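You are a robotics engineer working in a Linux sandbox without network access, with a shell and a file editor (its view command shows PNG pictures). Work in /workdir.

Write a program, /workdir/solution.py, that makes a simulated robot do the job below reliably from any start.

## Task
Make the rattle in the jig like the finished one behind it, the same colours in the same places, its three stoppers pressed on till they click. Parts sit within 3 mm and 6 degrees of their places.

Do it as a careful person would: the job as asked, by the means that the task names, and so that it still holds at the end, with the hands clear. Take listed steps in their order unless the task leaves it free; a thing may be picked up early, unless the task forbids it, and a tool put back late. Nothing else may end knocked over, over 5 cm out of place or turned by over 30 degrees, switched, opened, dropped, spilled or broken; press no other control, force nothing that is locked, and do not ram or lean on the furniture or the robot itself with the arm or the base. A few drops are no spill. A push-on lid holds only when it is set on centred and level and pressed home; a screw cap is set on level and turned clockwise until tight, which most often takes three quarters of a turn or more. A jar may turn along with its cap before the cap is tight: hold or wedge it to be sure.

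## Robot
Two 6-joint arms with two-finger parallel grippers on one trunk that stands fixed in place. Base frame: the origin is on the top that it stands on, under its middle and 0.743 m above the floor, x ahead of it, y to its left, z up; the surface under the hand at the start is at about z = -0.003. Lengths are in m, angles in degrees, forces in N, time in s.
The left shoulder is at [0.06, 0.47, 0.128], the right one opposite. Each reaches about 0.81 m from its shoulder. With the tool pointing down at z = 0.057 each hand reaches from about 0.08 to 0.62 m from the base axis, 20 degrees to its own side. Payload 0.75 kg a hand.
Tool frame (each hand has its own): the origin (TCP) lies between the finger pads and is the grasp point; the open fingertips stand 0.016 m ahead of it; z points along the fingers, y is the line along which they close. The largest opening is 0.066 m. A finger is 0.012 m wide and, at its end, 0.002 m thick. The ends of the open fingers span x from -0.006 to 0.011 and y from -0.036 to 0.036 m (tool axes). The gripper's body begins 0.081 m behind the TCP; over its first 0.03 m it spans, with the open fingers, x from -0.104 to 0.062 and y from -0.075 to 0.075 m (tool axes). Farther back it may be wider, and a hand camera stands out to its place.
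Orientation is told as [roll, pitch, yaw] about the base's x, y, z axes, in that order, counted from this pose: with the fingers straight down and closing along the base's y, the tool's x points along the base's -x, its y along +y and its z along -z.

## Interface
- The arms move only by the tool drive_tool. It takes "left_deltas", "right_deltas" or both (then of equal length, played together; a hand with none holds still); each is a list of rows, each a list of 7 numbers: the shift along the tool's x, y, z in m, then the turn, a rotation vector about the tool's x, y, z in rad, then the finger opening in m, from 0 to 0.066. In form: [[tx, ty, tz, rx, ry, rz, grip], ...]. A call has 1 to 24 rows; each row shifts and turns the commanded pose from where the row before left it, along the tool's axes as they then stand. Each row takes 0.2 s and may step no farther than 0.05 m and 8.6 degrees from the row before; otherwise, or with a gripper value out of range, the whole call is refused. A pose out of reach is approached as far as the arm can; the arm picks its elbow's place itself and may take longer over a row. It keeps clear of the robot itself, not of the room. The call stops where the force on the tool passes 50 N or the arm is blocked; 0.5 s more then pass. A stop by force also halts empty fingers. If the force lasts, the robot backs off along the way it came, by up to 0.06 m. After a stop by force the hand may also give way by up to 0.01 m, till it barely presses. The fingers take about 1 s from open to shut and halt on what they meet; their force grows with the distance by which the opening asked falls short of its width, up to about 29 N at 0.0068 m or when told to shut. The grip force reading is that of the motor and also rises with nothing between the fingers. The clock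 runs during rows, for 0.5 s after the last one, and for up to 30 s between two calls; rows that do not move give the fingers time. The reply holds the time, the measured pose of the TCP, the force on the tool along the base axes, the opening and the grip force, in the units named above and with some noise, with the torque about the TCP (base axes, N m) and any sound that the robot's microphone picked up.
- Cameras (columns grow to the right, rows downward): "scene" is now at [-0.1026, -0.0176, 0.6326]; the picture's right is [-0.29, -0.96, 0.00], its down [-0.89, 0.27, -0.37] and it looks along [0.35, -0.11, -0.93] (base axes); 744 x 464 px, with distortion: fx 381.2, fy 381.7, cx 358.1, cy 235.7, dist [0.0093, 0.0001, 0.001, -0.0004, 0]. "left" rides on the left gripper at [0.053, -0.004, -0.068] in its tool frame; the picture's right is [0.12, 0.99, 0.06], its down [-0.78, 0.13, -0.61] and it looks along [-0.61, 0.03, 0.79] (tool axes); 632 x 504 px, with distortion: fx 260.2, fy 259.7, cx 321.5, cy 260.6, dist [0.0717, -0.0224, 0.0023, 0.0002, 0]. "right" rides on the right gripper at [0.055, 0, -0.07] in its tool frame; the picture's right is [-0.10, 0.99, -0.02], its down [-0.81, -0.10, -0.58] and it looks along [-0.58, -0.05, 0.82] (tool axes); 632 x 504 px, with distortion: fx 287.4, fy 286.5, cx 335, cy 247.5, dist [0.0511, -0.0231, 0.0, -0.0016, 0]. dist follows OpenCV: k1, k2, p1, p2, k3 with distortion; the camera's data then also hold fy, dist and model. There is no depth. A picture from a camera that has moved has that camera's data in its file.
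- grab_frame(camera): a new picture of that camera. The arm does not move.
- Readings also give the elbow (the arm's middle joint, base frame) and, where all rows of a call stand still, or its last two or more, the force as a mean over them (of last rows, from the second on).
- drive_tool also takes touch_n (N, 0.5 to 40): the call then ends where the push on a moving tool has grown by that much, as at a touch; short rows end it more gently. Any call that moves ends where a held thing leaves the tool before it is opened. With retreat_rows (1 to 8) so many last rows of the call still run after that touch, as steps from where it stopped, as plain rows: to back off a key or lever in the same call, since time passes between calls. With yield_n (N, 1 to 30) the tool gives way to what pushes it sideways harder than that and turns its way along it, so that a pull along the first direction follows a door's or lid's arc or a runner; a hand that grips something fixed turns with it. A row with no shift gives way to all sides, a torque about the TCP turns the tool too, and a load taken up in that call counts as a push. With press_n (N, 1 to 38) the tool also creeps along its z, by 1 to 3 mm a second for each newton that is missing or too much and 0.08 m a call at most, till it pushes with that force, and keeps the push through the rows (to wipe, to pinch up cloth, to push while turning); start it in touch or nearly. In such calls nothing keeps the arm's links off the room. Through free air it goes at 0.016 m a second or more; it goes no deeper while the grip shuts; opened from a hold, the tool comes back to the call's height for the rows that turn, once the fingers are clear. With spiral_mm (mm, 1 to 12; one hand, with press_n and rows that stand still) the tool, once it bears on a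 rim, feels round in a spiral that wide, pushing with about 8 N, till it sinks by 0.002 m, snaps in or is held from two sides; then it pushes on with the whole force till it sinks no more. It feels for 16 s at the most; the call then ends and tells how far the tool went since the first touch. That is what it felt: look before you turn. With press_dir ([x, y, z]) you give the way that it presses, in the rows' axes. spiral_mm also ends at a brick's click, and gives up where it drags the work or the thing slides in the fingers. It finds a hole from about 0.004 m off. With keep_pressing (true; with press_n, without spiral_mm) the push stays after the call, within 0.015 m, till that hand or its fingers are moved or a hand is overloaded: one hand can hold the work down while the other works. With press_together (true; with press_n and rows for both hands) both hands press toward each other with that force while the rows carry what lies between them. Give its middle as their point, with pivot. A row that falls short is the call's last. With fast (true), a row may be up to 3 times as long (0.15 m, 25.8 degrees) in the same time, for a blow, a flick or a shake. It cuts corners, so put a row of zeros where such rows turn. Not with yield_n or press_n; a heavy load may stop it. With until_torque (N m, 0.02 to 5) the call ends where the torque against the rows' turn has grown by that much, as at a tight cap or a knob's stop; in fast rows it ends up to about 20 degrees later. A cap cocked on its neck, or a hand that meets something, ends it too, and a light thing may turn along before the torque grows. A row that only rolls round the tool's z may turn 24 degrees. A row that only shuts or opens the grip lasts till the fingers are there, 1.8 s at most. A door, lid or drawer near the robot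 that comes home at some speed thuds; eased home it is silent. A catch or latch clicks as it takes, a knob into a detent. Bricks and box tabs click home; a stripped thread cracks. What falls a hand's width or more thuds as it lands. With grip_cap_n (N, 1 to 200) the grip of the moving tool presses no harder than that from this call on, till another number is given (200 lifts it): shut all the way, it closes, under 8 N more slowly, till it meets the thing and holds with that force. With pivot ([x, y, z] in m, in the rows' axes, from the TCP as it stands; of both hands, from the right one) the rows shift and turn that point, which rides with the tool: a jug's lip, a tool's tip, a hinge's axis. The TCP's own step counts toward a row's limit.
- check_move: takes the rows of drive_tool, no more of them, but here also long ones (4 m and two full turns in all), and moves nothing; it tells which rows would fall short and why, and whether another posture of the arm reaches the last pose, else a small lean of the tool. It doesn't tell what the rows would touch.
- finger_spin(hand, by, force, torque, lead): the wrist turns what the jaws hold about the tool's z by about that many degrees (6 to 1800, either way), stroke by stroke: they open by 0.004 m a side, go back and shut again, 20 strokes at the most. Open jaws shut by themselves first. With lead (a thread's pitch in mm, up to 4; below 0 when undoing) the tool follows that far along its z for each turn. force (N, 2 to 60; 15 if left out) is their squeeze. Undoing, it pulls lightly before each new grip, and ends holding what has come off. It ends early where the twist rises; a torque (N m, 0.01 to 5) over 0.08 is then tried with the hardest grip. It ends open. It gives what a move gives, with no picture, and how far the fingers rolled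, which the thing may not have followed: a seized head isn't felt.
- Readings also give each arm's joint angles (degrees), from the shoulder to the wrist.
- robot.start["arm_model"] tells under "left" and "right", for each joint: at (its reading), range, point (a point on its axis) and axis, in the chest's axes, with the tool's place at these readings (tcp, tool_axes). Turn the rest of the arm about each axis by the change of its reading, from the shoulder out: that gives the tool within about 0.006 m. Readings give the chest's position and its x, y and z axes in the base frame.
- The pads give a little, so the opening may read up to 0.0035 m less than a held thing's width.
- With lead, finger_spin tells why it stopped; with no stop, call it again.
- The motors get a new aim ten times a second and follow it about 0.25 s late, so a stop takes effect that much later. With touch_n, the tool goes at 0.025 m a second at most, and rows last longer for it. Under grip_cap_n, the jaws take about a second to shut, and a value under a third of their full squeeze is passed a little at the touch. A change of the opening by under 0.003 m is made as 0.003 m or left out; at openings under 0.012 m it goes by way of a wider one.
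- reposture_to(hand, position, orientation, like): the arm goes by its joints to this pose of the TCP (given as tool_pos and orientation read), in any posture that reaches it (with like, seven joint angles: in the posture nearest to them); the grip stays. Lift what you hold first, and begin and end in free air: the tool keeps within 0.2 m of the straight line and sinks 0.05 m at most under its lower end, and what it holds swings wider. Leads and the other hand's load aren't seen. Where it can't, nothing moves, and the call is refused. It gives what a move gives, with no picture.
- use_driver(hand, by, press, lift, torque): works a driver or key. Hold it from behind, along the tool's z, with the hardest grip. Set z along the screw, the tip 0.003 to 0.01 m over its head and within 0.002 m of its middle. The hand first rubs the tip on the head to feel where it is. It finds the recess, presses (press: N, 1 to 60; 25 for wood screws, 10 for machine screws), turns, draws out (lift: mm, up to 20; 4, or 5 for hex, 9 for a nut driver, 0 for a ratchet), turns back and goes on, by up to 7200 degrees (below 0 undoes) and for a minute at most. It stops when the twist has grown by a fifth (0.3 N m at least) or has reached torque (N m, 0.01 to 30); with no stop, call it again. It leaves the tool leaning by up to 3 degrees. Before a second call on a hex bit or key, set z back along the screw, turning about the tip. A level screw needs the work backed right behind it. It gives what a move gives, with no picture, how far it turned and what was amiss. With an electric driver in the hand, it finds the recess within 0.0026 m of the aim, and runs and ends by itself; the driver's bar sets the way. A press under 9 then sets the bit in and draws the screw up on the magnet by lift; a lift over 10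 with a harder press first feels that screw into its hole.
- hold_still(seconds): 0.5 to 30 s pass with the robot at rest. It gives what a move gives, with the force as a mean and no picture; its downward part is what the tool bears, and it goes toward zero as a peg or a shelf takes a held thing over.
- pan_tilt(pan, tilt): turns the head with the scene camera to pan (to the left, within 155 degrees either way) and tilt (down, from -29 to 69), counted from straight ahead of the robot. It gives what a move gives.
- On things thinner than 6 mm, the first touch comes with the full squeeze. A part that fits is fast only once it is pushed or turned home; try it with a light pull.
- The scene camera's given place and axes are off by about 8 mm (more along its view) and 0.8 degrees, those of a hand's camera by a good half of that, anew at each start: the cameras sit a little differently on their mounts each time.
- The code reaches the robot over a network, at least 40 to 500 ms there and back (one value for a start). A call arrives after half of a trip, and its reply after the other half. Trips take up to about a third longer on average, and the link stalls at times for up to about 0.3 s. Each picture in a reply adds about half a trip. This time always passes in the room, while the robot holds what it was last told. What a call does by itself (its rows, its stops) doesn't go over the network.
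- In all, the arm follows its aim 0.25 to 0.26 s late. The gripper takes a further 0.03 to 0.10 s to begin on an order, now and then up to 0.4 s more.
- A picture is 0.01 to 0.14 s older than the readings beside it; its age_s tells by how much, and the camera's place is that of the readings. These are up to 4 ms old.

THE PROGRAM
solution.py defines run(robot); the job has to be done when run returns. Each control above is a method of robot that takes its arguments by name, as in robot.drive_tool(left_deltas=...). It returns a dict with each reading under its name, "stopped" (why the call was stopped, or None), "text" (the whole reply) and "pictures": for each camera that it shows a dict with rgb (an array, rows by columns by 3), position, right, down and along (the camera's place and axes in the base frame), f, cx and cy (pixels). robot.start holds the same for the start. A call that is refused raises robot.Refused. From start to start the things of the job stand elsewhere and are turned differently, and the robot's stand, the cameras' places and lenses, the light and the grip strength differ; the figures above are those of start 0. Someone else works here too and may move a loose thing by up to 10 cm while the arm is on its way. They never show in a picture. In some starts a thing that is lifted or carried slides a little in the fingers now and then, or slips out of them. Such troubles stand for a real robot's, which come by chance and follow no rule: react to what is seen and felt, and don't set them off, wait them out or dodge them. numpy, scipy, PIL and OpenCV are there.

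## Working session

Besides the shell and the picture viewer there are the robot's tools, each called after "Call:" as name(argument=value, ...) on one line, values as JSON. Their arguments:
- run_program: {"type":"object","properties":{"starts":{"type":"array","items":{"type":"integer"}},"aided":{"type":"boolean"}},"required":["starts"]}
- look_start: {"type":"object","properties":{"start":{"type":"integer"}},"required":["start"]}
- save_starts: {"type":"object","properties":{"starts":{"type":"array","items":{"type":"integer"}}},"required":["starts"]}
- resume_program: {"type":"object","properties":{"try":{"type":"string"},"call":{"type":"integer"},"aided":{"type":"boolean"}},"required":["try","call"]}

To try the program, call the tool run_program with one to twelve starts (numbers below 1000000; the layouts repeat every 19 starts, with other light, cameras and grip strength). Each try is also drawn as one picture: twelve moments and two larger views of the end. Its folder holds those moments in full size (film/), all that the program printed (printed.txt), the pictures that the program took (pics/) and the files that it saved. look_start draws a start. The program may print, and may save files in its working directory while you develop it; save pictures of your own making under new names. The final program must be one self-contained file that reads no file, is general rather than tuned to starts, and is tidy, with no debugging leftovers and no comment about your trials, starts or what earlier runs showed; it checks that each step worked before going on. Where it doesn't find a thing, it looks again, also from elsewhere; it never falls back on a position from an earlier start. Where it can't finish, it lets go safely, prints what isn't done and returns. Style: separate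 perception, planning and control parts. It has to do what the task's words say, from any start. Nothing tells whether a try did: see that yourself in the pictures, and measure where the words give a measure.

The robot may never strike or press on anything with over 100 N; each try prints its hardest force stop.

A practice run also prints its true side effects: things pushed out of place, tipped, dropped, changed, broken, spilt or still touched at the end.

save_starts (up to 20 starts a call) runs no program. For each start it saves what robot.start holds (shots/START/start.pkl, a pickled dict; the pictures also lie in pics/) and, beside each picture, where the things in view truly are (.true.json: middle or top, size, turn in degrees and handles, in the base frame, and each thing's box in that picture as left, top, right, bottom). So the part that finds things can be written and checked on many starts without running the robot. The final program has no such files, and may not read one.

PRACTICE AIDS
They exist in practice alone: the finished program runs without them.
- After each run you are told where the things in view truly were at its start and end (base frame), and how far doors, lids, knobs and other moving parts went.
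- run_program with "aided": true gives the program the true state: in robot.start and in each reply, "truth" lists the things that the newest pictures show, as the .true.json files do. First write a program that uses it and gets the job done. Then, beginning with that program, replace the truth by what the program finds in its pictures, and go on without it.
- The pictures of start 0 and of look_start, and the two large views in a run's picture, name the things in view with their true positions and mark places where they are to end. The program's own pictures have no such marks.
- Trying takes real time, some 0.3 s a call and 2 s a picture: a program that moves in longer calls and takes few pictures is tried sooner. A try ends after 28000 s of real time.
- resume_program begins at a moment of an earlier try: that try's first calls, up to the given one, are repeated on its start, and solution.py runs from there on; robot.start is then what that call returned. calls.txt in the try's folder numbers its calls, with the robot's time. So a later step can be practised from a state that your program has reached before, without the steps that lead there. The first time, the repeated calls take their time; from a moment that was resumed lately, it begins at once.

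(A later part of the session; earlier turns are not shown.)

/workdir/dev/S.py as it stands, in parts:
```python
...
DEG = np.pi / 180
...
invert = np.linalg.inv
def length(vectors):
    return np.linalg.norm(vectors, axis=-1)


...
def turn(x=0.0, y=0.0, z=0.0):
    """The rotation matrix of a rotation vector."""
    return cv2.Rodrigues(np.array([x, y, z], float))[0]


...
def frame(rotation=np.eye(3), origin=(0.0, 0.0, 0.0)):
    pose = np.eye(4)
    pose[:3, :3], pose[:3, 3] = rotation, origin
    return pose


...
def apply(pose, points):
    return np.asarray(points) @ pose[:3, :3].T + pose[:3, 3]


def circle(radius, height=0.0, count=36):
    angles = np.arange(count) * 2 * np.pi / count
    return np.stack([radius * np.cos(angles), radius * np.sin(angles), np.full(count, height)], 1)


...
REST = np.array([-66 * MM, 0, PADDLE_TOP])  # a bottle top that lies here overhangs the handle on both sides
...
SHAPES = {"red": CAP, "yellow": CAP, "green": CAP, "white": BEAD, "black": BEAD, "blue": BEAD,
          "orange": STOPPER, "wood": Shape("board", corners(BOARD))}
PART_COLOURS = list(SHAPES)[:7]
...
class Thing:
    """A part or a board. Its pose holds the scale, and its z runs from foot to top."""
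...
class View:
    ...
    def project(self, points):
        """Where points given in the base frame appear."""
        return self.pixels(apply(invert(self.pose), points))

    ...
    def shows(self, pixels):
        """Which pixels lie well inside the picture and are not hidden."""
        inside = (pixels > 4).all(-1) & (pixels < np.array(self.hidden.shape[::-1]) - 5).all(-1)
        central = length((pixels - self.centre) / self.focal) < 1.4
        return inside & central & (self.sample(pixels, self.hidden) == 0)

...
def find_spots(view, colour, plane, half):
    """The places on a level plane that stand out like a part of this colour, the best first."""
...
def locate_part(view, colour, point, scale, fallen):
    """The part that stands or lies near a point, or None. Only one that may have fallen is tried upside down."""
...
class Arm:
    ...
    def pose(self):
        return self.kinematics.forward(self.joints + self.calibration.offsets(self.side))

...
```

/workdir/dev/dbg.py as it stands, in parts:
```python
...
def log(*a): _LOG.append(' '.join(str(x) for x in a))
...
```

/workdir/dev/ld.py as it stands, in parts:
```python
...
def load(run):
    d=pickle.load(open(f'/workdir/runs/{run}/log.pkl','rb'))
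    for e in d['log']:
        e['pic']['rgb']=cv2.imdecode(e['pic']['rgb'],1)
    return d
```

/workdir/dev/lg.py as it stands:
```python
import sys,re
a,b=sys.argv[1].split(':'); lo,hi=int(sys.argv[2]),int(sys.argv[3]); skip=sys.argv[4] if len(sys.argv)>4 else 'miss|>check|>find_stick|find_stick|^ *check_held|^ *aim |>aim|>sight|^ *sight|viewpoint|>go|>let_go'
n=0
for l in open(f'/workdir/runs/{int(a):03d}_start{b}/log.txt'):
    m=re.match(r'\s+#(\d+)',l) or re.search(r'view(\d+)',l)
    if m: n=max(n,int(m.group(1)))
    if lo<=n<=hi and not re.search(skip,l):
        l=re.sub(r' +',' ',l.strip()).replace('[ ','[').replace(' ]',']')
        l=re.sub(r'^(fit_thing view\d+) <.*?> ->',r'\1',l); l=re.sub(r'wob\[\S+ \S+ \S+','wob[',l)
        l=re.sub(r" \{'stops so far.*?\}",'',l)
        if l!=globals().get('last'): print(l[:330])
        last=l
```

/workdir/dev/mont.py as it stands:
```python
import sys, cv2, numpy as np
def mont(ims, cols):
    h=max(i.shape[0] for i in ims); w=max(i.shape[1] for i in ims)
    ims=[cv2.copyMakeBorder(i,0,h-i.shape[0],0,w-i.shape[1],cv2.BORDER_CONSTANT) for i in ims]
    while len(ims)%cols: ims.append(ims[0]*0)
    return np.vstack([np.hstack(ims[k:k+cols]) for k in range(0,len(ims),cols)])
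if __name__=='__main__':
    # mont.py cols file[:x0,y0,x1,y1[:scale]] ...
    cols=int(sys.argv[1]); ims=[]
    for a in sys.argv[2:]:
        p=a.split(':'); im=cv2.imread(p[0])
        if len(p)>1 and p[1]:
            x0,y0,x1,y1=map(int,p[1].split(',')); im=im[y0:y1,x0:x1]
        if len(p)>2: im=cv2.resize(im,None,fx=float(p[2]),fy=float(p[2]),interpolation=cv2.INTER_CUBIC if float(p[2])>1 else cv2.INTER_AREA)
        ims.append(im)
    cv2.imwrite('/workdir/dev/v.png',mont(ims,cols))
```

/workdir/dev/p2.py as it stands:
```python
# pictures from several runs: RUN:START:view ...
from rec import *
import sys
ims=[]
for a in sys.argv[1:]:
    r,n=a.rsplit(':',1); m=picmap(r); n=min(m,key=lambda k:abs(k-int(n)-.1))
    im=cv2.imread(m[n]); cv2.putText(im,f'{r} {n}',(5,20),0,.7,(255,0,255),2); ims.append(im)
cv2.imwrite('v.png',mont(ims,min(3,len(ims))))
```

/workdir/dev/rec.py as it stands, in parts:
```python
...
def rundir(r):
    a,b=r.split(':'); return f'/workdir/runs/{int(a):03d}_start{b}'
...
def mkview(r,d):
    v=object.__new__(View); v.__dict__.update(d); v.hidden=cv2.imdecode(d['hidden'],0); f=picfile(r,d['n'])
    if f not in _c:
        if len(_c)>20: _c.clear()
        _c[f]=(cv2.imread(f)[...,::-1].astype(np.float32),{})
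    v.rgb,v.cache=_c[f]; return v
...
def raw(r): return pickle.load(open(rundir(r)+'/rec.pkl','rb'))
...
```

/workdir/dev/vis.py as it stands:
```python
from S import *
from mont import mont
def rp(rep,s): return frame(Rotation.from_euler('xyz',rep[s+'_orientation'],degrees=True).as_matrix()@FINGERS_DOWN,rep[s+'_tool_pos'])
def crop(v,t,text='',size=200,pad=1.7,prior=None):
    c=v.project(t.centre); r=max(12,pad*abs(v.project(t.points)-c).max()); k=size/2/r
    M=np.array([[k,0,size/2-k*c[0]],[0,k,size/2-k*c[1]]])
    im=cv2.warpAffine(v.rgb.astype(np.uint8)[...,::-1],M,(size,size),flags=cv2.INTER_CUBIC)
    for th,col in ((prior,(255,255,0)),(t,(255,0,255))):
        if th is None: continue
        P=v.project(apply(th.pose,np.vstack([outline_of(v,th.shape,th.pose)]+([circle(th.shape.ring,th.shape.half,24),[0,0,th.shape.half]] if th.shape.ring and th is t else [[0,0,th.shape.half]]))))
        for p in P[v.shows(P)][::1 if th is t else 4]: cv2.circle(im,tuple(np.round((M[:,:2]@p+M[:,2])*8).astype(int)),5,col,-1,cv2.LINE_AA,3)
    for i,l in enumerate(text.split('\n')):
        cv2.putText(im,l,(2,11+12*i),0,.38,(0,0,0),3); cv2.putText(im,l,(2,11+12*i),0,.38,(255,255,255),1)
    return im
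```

View /workdir/dev/v.png

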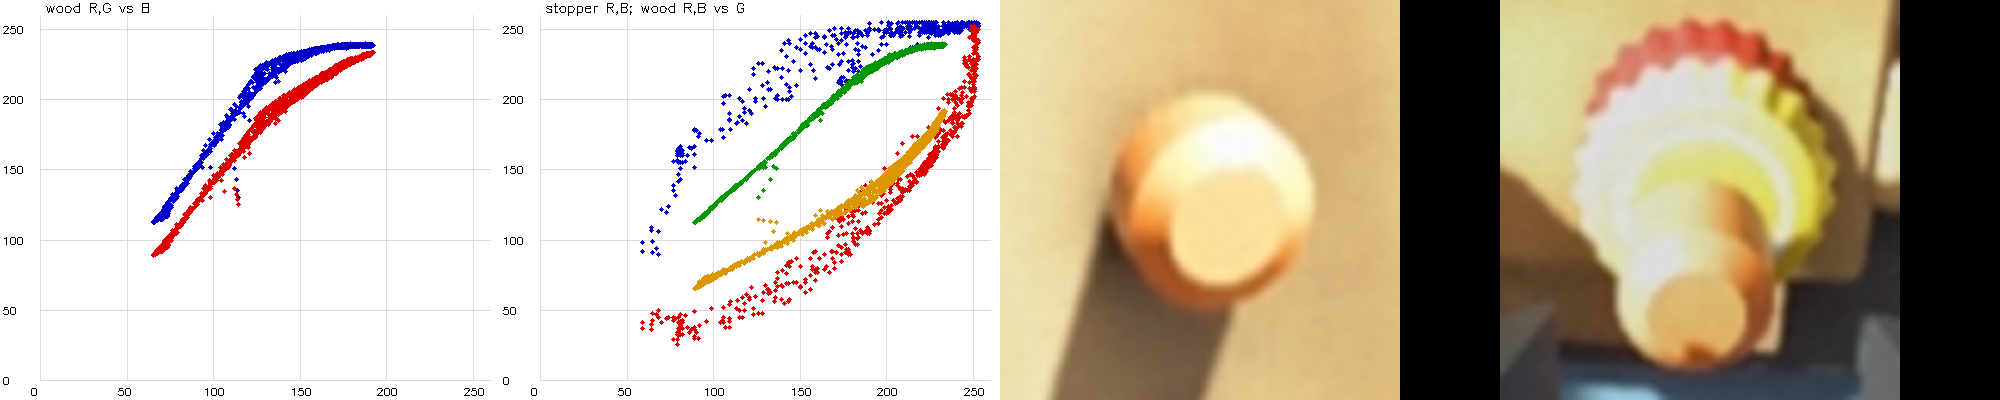

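Call:
save_starts(starts=[100,101,102,103,104,105,106,107,108,109,110,111,112,113,114,115,116,117,118,119])

```text
shots/100: start.pkl, pics/000_scene.true.json, pics/000_right.true.json, pics/000_left.true.json
shots/101: start.pkl, pics/000_scene.true.json, pics/000_right.true.json, pics/000_left.true.json
shots/102: start.pkl, pics/000_scene.true.json, pics/000_right.true.json, pics/000_left.true.json
shots/103: start.pkl, pics/000_scene.true.json, pics/000_right.true.json, pics/000_left.true.json
shots/104: start.pkl, pics/000_scene.true.json, pics/000_right.true.json, pics/000_left.true.json
shots/105: start.pkl, pics/000_scene.true.json, pics/000_right.true.json, pics/000_left.true.json
shots/106: start.pkl, pics/000_scene.true.json, pics/000_right.true.json, pics/000_left.true.json
shots/107: start.pkl, pics/000_scene.true.json, pics/000_right.true.json, pics/000_left.true.json
shots/108: start.pkl, pics/000_scene.true.json, pics/000_right.true.json, pics/000_left.true.json
shots/109: start.pkl, pics/000_scene.true.json, pics/000_right.true.json, pics/000_left.true.json
shots/110: start.pkl, pics/000_scene.true.json, pics/000_right.true.json, pics/000_left.true.json
shots/111: start.pkl, pics/000_scene.true.json, pics/000_right.true.json, pics/000_left.true.json
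shots/112: start.pkl, pics/000_scene.true.json, pics/000_right.true.json, pics/000_left.true.json
shots/113: start.pkl, pics/000_scene.true.json, pics/000_right.true.json, pics/000_left.true.json
shots/114: start.pkl, pics/000_scene.true.json, pics/000_right.true.json, pics/000_left.true.json
shots/115: start.pkl, pics/000_scene.true.json, pics/000_right.true.json, pics/000_left.true.json
shots/116: start.pkl, pics/000_scene.true.json, pics/000_right.true.json, pics/000_left.true.json
shots/117: start.pkl, pics/000_scene.true.json, pics/000_right.true.json, pics/000_left.true.json
shots/118: start.pkl, pics/000_scene.true.json, pics/000_right.true.json, pics/000_left.true.json
shots/119: start.pkl, pics/000_scene.true.json, pics/000_right.true.json, pics/000_left.true.json
```

Call:
save_starts(starts=[120,121,122,123,124,125,126,127,128,129,130,131,132,133,134,135,136,137,138,139])

```text
shots/120: start.pkl, pics/000_scene.true.json, pics/000_right.true.json, pics/000_left.true.json
shots/121: start.pkl, pics/000_scene.true.json, pics/000_right.true.json, pics/000_left.true.json
shots/122: start.pkl, pics/000_scene.true.json, pics/000_right.true.json, pics/000_left.true.json
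shots/123: start.pkl, pics/000_scene.true.json, pics/000_right.true.json, pics/000_left.true.json
shots/124: start.pkl, pics/000_scene.true.json, pics/000_right.true.json, pics/000_left.true.json
shots/125: start.pkl, pics/000_scene.true.json, pics/000_right.true.json, pics/000_left.true.json
shots/126: start.pkl, pics/000_scene.true.json, pics/000_right.true.json, pics/000_left.true.json
shots/127: start.pkl, pics/000_scene.true.json, pics/000_right.true.json, pics/000_left.true.json
shots/128: start.pkl, pics/000_scene.true.json, pics/000_right.true.json, pics/000_left.true.json
shots/129: start.pkl, pics/000_scene.true.json, pics/000_right.true.json, pics/000_left.true.json
shots/130: start.pkl, pics/000_scene.true.json, pics/000_right.true.json, pics/000_left.true.json
shots/131: start.pkl, pics/000_scene.true.json, pics/000_right.true.json, pics/000_left.true.json
shots/132: start.pkl, pics/000_scene.true.json, pics/000_right.true.json, pics/000_left.true.json
shots/133: start.pkl, pics/000_scene.true.json, pics/000_right.true.json, pics/000_left.true.json
shots/134: start.pkl, pics/000_scene.true.json, pics/000_right.true.json, pics/000_left.true.json
shots/135: start.pkl, pics/000_scene.true.json, pics/000_right.true.json, pics/000_left.true.json
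shots/136: start.pkl, pics/000_scene.true.json, pics/000_right.true.json, pics/000_left.true.json
shots/137: start.pkl, pics/000_scene.true.json, pics/000_right.true.json, pics/000_left.true.json
shots/138: start.pkl, pics/000_scene.true.json, pics/000_right.true.json, pics/000_left.true.json
shots/139: start.pkl, pics/000_scene.true.json, pics/000_right.true.json, pics/000_left.true.json
```

```bash
cd /workdir/dev && python3 - <<'E'
import cv2
from mont import mont
ims=[]
for n in range(100,140):
    im=cv2.resize(cv2.imread(f'../shots/{n}/pics/000_scene.png'),(240,150),interpolation=cv2.INTER_AREA); cv2.putText(im,f'{n}/{n%19}',(3,14),0,.5,(255,0,255),2); ims.append(im)
cv2.imwrite('v.png',mont(ims,8))
E
```

```text
(no output)
```

View /workdir/dev/v.png

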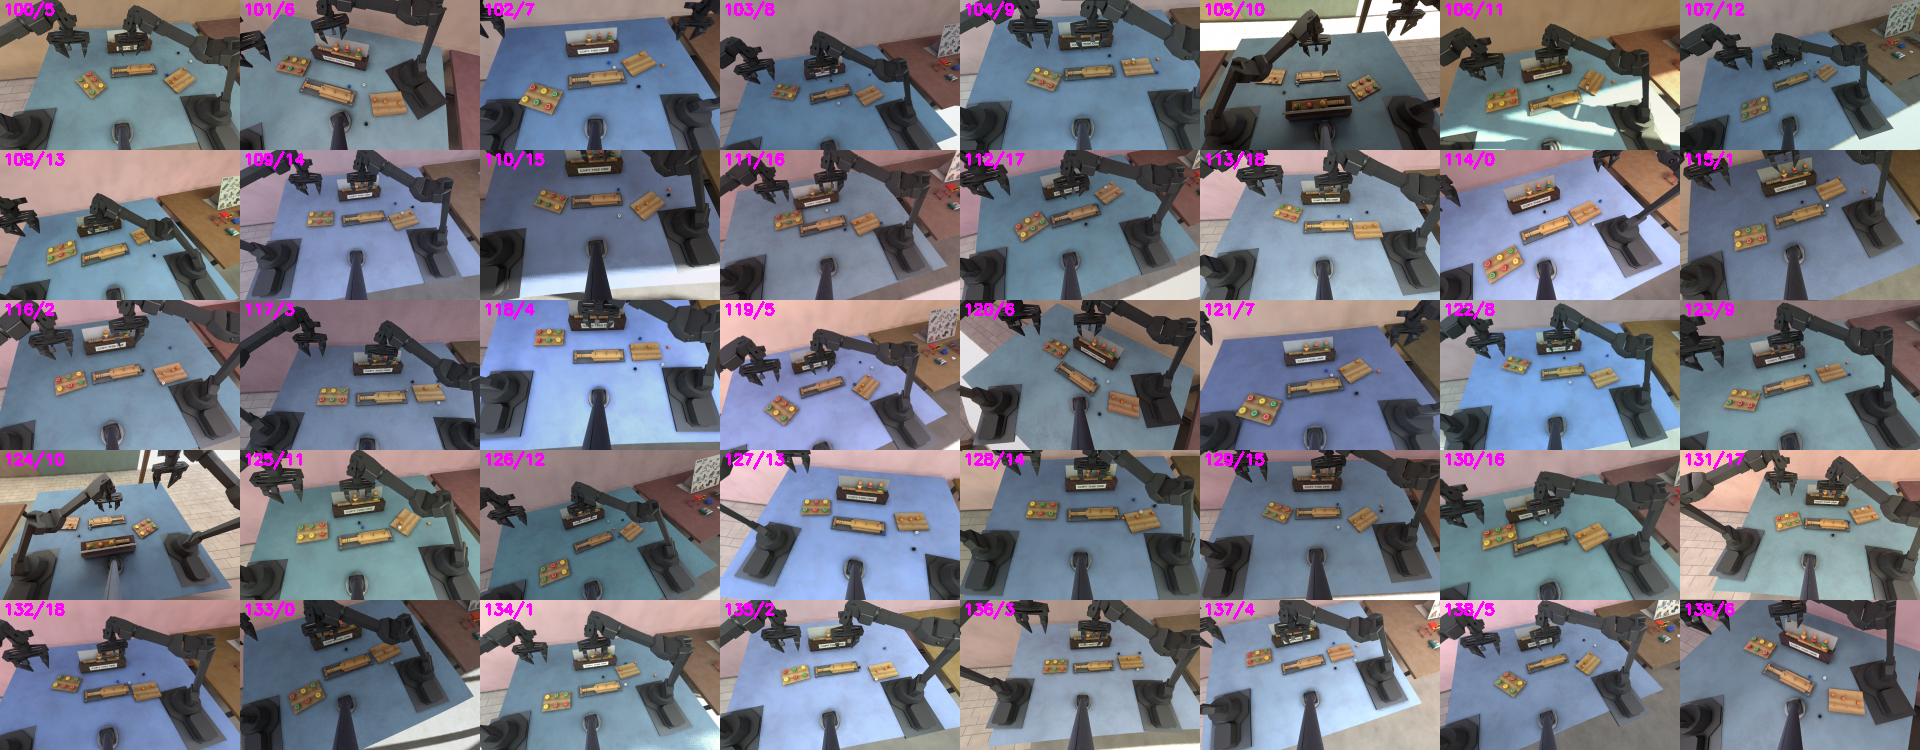

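```bash
cd /workdir/dev && cat > bm.py <<'E'
# benchmark of close-up detection: python3 bm.py RUN,RUN [miss|false] [colour]
from rec import *
import sys,re,collections,S,time
from multiprocessing import Pool
L=pickle.load(open('layouts.pkl','rb'))
def cases(r):
    lay=L[int(r.split(':')[1])%19]; st=[t for t in lay if 'stick' in t['name']][0]; bb=[t for t in lay if t['name']=='bead board'][0]
    state=[e for e in raw(r)['rec'] if e['name']=='learn_from_jig'][-1]['pre']['state']; x,y,z,yaw,s=state[30:35]
    T=frame(turn(z=yaw),[x,y,z])@invert(frame(turn(z=st['yaw']*DEG),[*st['centre'][:2],bb['centre'][2]-.009*s]))
    parts=[[('orange' if t['name']=='stopper' else t['name'].split()[0]),apply(T,t['centre']),1e9] for t in lay]; parts=[p for p in parts if p[0] in PART_COLOURS]
    n=0; cur=None
    for l in open(rundir(r)+'/log.txt'):
        m=re.match(r'\s+#(\d+)',l)
        if m: n=int(m.group(1))
        m=re.search(r'>pick\s+<(\w+) \[(.*?)\]',l)
        if m: cur=np.array(m.group(2).split(),float)/1e3
        if '>check_held' in l and cur is not None:
            for p in parts:
                if length(p[1]-cur)<.02: p[2]=min(p[2],n)
    V={}
    for e in raw(r)['rec']:
        if e['name']=='locate_part': V.setdefault(e['args'][0]['n'],e['args'][0])
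    return s,frame(turn(z=yaw),[x,y,z]),parts,V
def one(r):
    s,G,parts,V=cases(r); out=[]
    for n,d in list(V.items())[::STEP]:
        v=mkview(r,d); ray=v.pose[:3,:3]@[0,-.45,1]; point=v.pose[:3,3]+ray*(G[2,3]+.014-v.pose[2,3])/ray[2]
        live=[p for p in parts if p[2]>n]; found=[]
        for c in COLS:
            for score,spot in find_spots(v,c,frame(origin=point),(.15,.15))[:4]:
                if score>=getattr(S,'FAINTEST',.12):
                    t=locate_part(v,c,spot,s,False)
                    if t: found.append(t)
        for c,p,_ in live:
            if c in COLS and length(p-point)<.09 and v.shows(v.project(p+circle(SHAPES[c].radius+.005))).all():
                ok=[t for t in found if t.colour==c and length(v.project(t.centre)-v.project(p))<18]
                out.append((r,c,'hit' if ok else 'miss',crop(v,ok[0] if ok else Thing(c,frame(np.eye(3)*s,p)),f'{r}#{n} {c}',130,2.2,dots=bool(ok))))
        for t in found:
            if not any(c==t.colour and length(v.project(t.centre)-v.project(p))<22 for c,p,_ in live): out.append((r,t.colour,'false',crop(v,t,f'{r}#{n} {t.colour}\n{t.score:.2f}',130,2.2)))
    return out
if __name__=='__main__':
    COLS=sys.argv[3].split(',') if len(sys.argv)>3 else PART_COLOURS; STEP=1
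    runs=sum(([a] if ':' in a else [f"{a}:{d.split('start')[1]}" for d in sorted(glob.glob(f'../runs/{int(a):03d}_*'))] for a in sys.argv[1].split(',')),[])
    with Pool(2) as p: out=sum(p.map(one,runs,1),[])
    C=collections.Counter((c,k) for _,c,k,_ in out); print(*[f"{c} {C[c,'hit']}/{C[c,'miss']}/{C[c,'false']}" for c in COLS],sep=' | ')
    ims=[o[3] for o in sorted(out,key=lambda o:(o[2],o[1])) if o[2] in sys.argv[2]]
    if ims: cv2.imwrite('v.png',mont(ims[::len(ims)//72+1],12))
E
sed -i 's/def crop(v,t,text=.., *size=200,pad=1.7,prior=None)/def crop(v,t,text="",size=200,pad=1.7,prior=None,dots=True)/; s/        if th is None: continue/        if th is None or not dots: continue/' vis.py; grep -n 'def crop' vis.py; export OMP_NUM_THREADS=1 OPENBLAS_NUM_THREADS=1; time python3 bm.py 22,20:0,20:13,20:16,20:7 miss
```

```text
4:def crop(v,t,text="",size=200,pad=1.7,prior=None,dots=True):
red 84/0/16 | yellow 96/1/29 | green 90/1/16 | white 25/0/18 | black 29/2/19 | blue 25/2/0 | orange 134/26/18
real	3m41.729s
user	7m2.256s
sys	0m3.956s
```

View /workdir/dev/v.png

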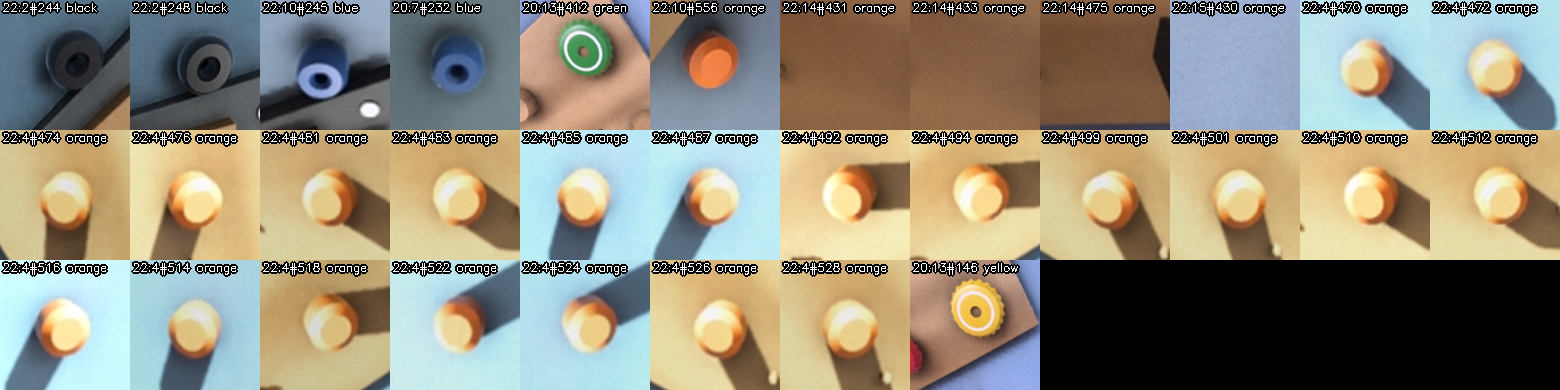

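```bash
cd /workdir/dev && export OMP_NUM_THREADS=1 OPENBLAS_NUM_THREADS=1; python3 bm.py 22,20:0,20:13,20:16,20:7 false
```

```text
red 84/0/16 | yellow 96/1/29 | green 90/1/16 | white 25/0/18 | black 29/2/19 | blue 25/2/0 | orange 134/26/18
```

View /workdir/dev/v.png

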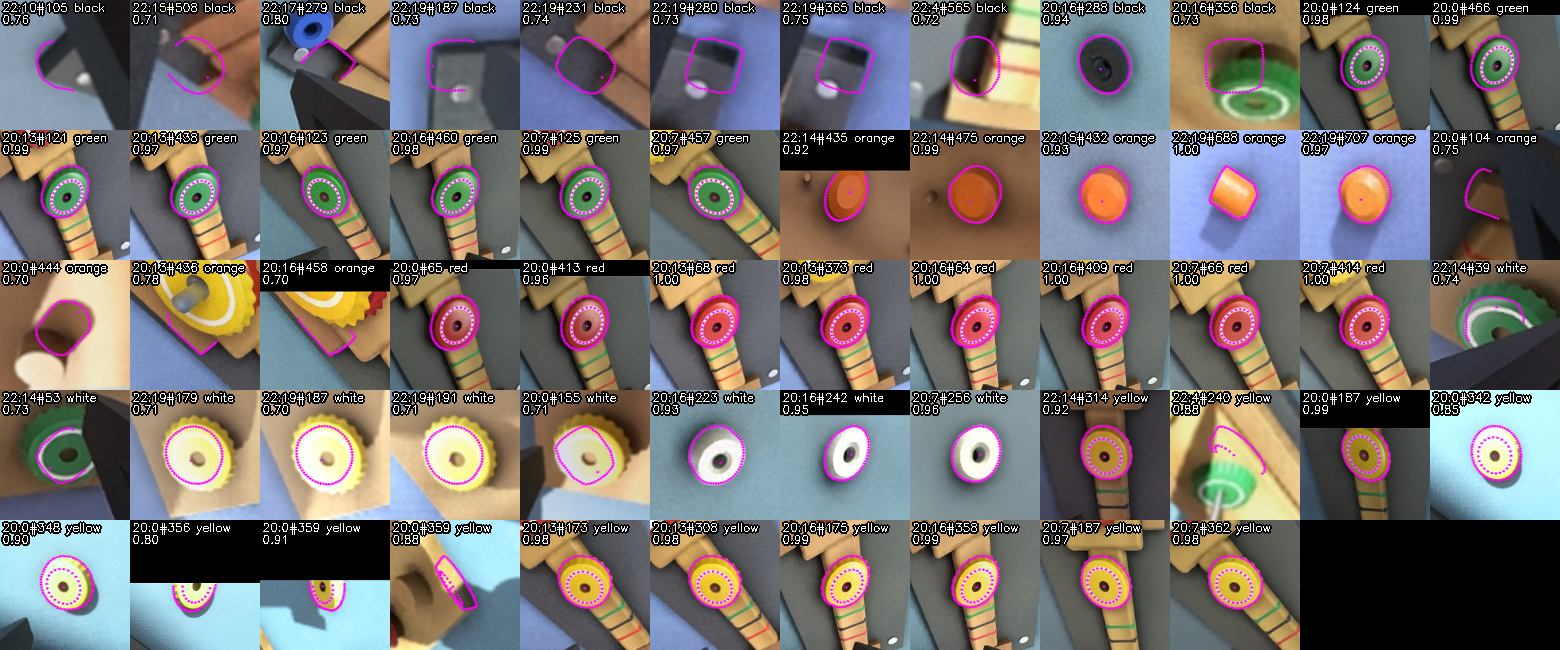

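```bash
cd /workdir/dev && ls ../runs/022_start19; cat > mv.py <<'E'
# picks that were not at a start place
from rec import *
import sys,re
L=pickle.load(open('layouts.pkl','rb'))
for a in sys.argv[1:]:
  for d in sorted(glob.glob(f'../runs/{int(a):03d}_*')):
    try: lines=open(d+'/log.txt').read().split('\n')
    except OSError: continue
    lay=L[int(d.split('start')[1])%19]; st=[t for t in lay if 'stick' in t['name']][0]; out=[]; n=0; P=lambda s:np.array(s.split(),float)/1e3
    for l in lines:
        m=re.match(r'\s+#(\d+)',l)
        if m: n=int(m.group(1))
        m=re.search(r'learn_from_jig.*-> \[(.*?)\]y(-?\d+)',l)
        if m: J=frame(turn(z=(float(m.group(2)))*DEG),P(m.group(1))); T=J@invert(frame(turn(z=st['yaw']*DEG),[*st['centre'][:2],0]))
        m=re.search(r'>pick\s+<(\w+) \[(.*?)\] ax\[(.*?)\]',l)
        if m:
            p=P(m.group(2)); c=m.group(1); dist=min(length((apply(T,t['centre'])-p)[:2]) for t in lay if t['name'].startswith(c if c!='orange' else 'stopper'))
            if dist>.012 and length(apply(J,REST)-p)>.02: out.append(f'{n}{c}:{dist*1e3:.0f}mm,z{(p[2]-J[2,3])*1e3:.0f},up{P(m.group(3))[2]/.0573:.2f}')
    print(d[8:],*out[:5])
E
python3 mv.py 20 21 22
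```

```text
calls.txt
film
film.png
log.txt
pics
printed.txt
rec.pkl
solution.py
020_start0 343yellow:130mm,z-1,up-1.00 349yellow:131mm,z-0,up-1.00 361yellow:130mm,z4,up1.00
020_start13
020_start16 222white:246mm,z10,up1.00 241white:246mm,z10,up1.00 289black:85mm,z11,up1.00
020_start4 234green:14mm,z25,up0.99 290green:13mm,z27,up1.00 344green:20mm,z27,up1.00 353green:14mm,z25,up1.00 363green:15mm,z25,up1.00
020_start5 333yellow:141mm,z3,up-1.00 352yellow:265mm,z2,up-1.00 364yellow:265mm,z3,up-1.00 376yellow:263mm,z3,up-1.00 398yellow:259mm,z2,up-1.00
020_start7 255white:202mm,z10,up1.00
021_start1 233white:187mm,z9,up1.00 252white:181mm,z8,up1.00 666orange:79mm,z8,up0.05 672orange:78mm,z9,up0.02 678orange:79mm,z8,up0.05
021_start10 503orange:66mm,z19,up1.00 537orange:201mm,z8,up1.00 570orange:201mm,z8,up1.00 640orange:200mm,z8,up1.00
021_start11 287white:38mm,z22,up1.00
021_start12 197white:84mm,z7,up1.00 217white:322mm,z8,up1.00
021_start2 232white:222mm,z8,up1.00
021_start3 170yellow:12mm,z21,up1.00
021_start5
021_start8
021_start9
022_start10
022_start14 476orange:70mm,z22,up1.00
022_start15 433orange:54mm,z8,up1.00
022_start17
022_start18
022_start19 689orange:228mm,z11,up0.04 708orange:223mm,z11,up1.00
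022_start2
022_start4
```

```bash
cd /workdir && python3 dev/lg.py 22:19 664 708 '#|miss|go ->|>go|check_held|find_stick|sight |wood|head_view|aim |learn|boards|survey ->|>approach|find ->' | cut -c1-150 | head -60;  python3 dev/lg.py 22:19 266 275 '#|miss|go ->|>go|wood' | cut -c1-150 | tail -12; python3 dev/lg.py 22:19 355 385 '#|miss|go ->|>go|wood' | grep -i 'white\|approach' | cut -c1-150 | head -20; cd dev; python3 p2.py 22:19:668 22:19:270 22:19:201
```

```text
press_home -> True 0.2s
>mount orange 2
>find orange
>inspect [302.2 -262.5 12.]
locate_part view668 orange [306.2 -264.5 8.] -> <orange [299.4 -259.6 28.6] ax[11.6 -56.1 0.2] q0.77> 38/64 sw0.10 0.1s
fit_thing view670 <orange [301.6 -262.7 9.1] ax[-9.6 -56.5 -0.2] q0.78> 50/64 sw-0.02 0.0s
inspect -> [<orange [301.6 -262.7 9.1] ax[-9.6 -56.5 -0.2] q2.81>] 1.8s
>pick <orange [301.6 -262.7 9.1] ax[-9.6 -56.5 -0.2] q4.00>
approach -> <grasp [300.9 -266.8 20.2]y80t[5.4 31.6] w30 c10.1> 0.1s
fit_thing view672 <orange [298.6 -262.4 11.2] ax[-10.3 -56.4 -0.9] q0.77> 49/64 sw0.55 0.0s
fit_thing view672 <orange [298.9 -262.4 11.2] ax[-5.8 -57. -0.7] q0.81> 52/64 sw0.63 0.0s
fit_thing view675 <orange [299.4 -262.8 12.6] ax[-7.1 -56.8 -2.] q0.75> 48/64 sw0.50 0.0s
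fit_thing view679 <orange [299.3 -265.8 42.9] ax[-8.1 -56.6 -2.9] q0.83> 25/25 sw0.30 0.0s
held <orange [3.8 -0.1 10.2] ax[49.1 -2.1 -29.4] q0.83>
>set_down
>lay
>let_go
mount -> False 2.3s
>mount orange 2
>find orange
>inspect [88.6 -179.2 4.3]
locate_part view688 orange [90.6 -177.2 8.] -> <orange [89.9 -180.8 5.8] ax[-53.1 21.5 0.5] q1.00> 49/64 sw-0.13 0.1s
fit_thing view690 <orange [89.6 -181.7 5.4] ax[-53.8 19.7 2.4] q0.84> 54/64 sw-0.75 0.0s
inspect -> [<orange [89.6 -181.7 5.4] ax[-53.8 19.7 2.4] q2.95>] 1.3s
>pick <orange [89.6 -181.7 5.4] ax[-53.8 19.7 2.4] q4.00>
approach -> <grasp [81.5 -178.7 13.4]y-200t[30.1 -11.] w30 c7.5> 0.1s
fit_thing view692 <orange [88.2 -178.8 3.6] ax[-53.6 20.2 2.2] q1.00> 64/64 sw0.16 0.0s
fit_thing view695 <orange [87.8 -178.7 4.1] ax[-53.6 19.9 4.] q0.98> 63/64 sw0.09 0.0s
fit_thing view699 <orange [88.8 -177.9 31.9] ax[-53.7 19.7 2.9] q0.87> 26/26 sw-0.19 0.0s
held <orange [2.9 0. 10.8] ax[-45.9 -0.5 -34.3] q0.87>
>set_down
>lay
>let_go
mount -> False 1.6s
>mount orange 2
>find orange
>inspect [90.9 -178.4 3.4]
locate_part view707 orange [92.9 -180.4 8.] -> <orange [93.4 -183.4 5.5] ax[-0.3 0.5 57.3] q0.97> 61/64 sw-0.13 0.0s
locate_part view270 orange [281. -424.9 7.2] -> <orange [275.1 -425.7 14.9] ax[0.4 0.2 57.3] q0.95> 61/64 sw-0.06 0.0s
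fit_thing view268 <orange [275.1 -425.7 14.9] ax[0.4 0.2 57.3] q0.00> 0/1 sw0.00 0.0s
inspect -> [<orange [266. -342.4 13.5] ax[0.6 0.3 57.3] q2.97> <white [175.7 -354.9 4.9] ax[-0.2 57.3 -1.] q2.81>] 2.1s
find -> <white [175.7 -354.9 4.9] ax[-0.2 57.3 -1.] q4.00> 48.7s
>pick <white [175.7 -354.9 4.9] ax[-0.2 57.3 -1.] q4.00>
>approach <white [175.7 -354.9 4.9] ax[-0.2 57.3 -1.] q4.00>
!! approach Mishap('there is no room for the fingers')
>recover
>mount white 0
>find white
>inspect [175.7 -354.9 4.9]
locate_part view274 orange [301.7 -262.9 7.2] -> <orange [306. -261.3 10.9] ax[-0. -0.1 57.3] q0.94> 58/64 sw0.08 0.0s
locate_part view355 white [171.1 -354.6 7.3] -> <white [172.6 -353.6 -3.3] ax[-2.1 57.3 -0.8] q0.87> 37/54 sw0.24 0.1s
fit_thing view353 <white [175.4 -354.7 5.4] ax[-2.1 57.3 -1.1] q0.69> 38/55 sw0.08 0.0s
inspect -> [<orange [265. -342.4 14.7] ax[0.2 0.7 57.3] q2.95> <white [175.4 -354.7 5.4] ax[-2.1 57.3 -1.1] q2.80>] 2.1s
find -> <white [175.4 -354.7 5.4] ax[-2.1 57.3 -1.1] q4.00> 38.4s
>pick <white [175.4 -354.7 5.4] ax[-2.1 57.3 -1.1] q4.00>
>approach <white [175.4 -354.7 5.4] ax[-2.1 57.3 -1.1] q4.00>
!! approach Mishap('there is no room for the fingers')
>mount white 0
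>find white
locate_part view365 white [173.4 -352.7 7.3] -> <white [175.1 -354.9 4.2] ax[-0.2 -0.3 57.3] q0.82> 45/54 sw0.29 0.1s
fit_thing view363 <white [175.4 -354.1 4.1] ax[0.1 -0. 57.3] q0.86> 48/56 sw0.47 0.0s
inspect -> [<orange [265.4 -342. 14.6] ax[0.4 0.8 57.3] q2.93> <white [175.4 -354.1 4.1] ax[0.1 -0. 57.3] q2.84>] 1.6s
find -> <white [175.4 -354.1 4.1] ax[0.1 -0. 57.3] q4.00> 3.1s
>pick <white [175.4 -354.1 4.1] ax[0.1 -0. 57.3] q4.00>
>approach <white [175.4 -354.1 4.1] ax[0.1 -0. 57.3] q4.00>
approach -> <grasp [178.2 -350.8 15.1]y49t[-5.2 -6.] w32 c1.8> 0.4s
>sight <white [175.4 -354.1 4.1] ax[0.1 -0. 57.3] q4.00> 0.008
fit_thing view367 <white [175.4 -354.5 3.5] ax[-0.1 0.3 57.3] q0.97> 62/64 sw0.73 0.0s
sight -> <white [175.4 -354.5 3.5] ax[-0.1 0.3 57.3] q0.97> 0.0s
>sight <white [175.4 -354.5 3.5] ax[-0.1 0.3 57.3] q0.97> 0.004
```

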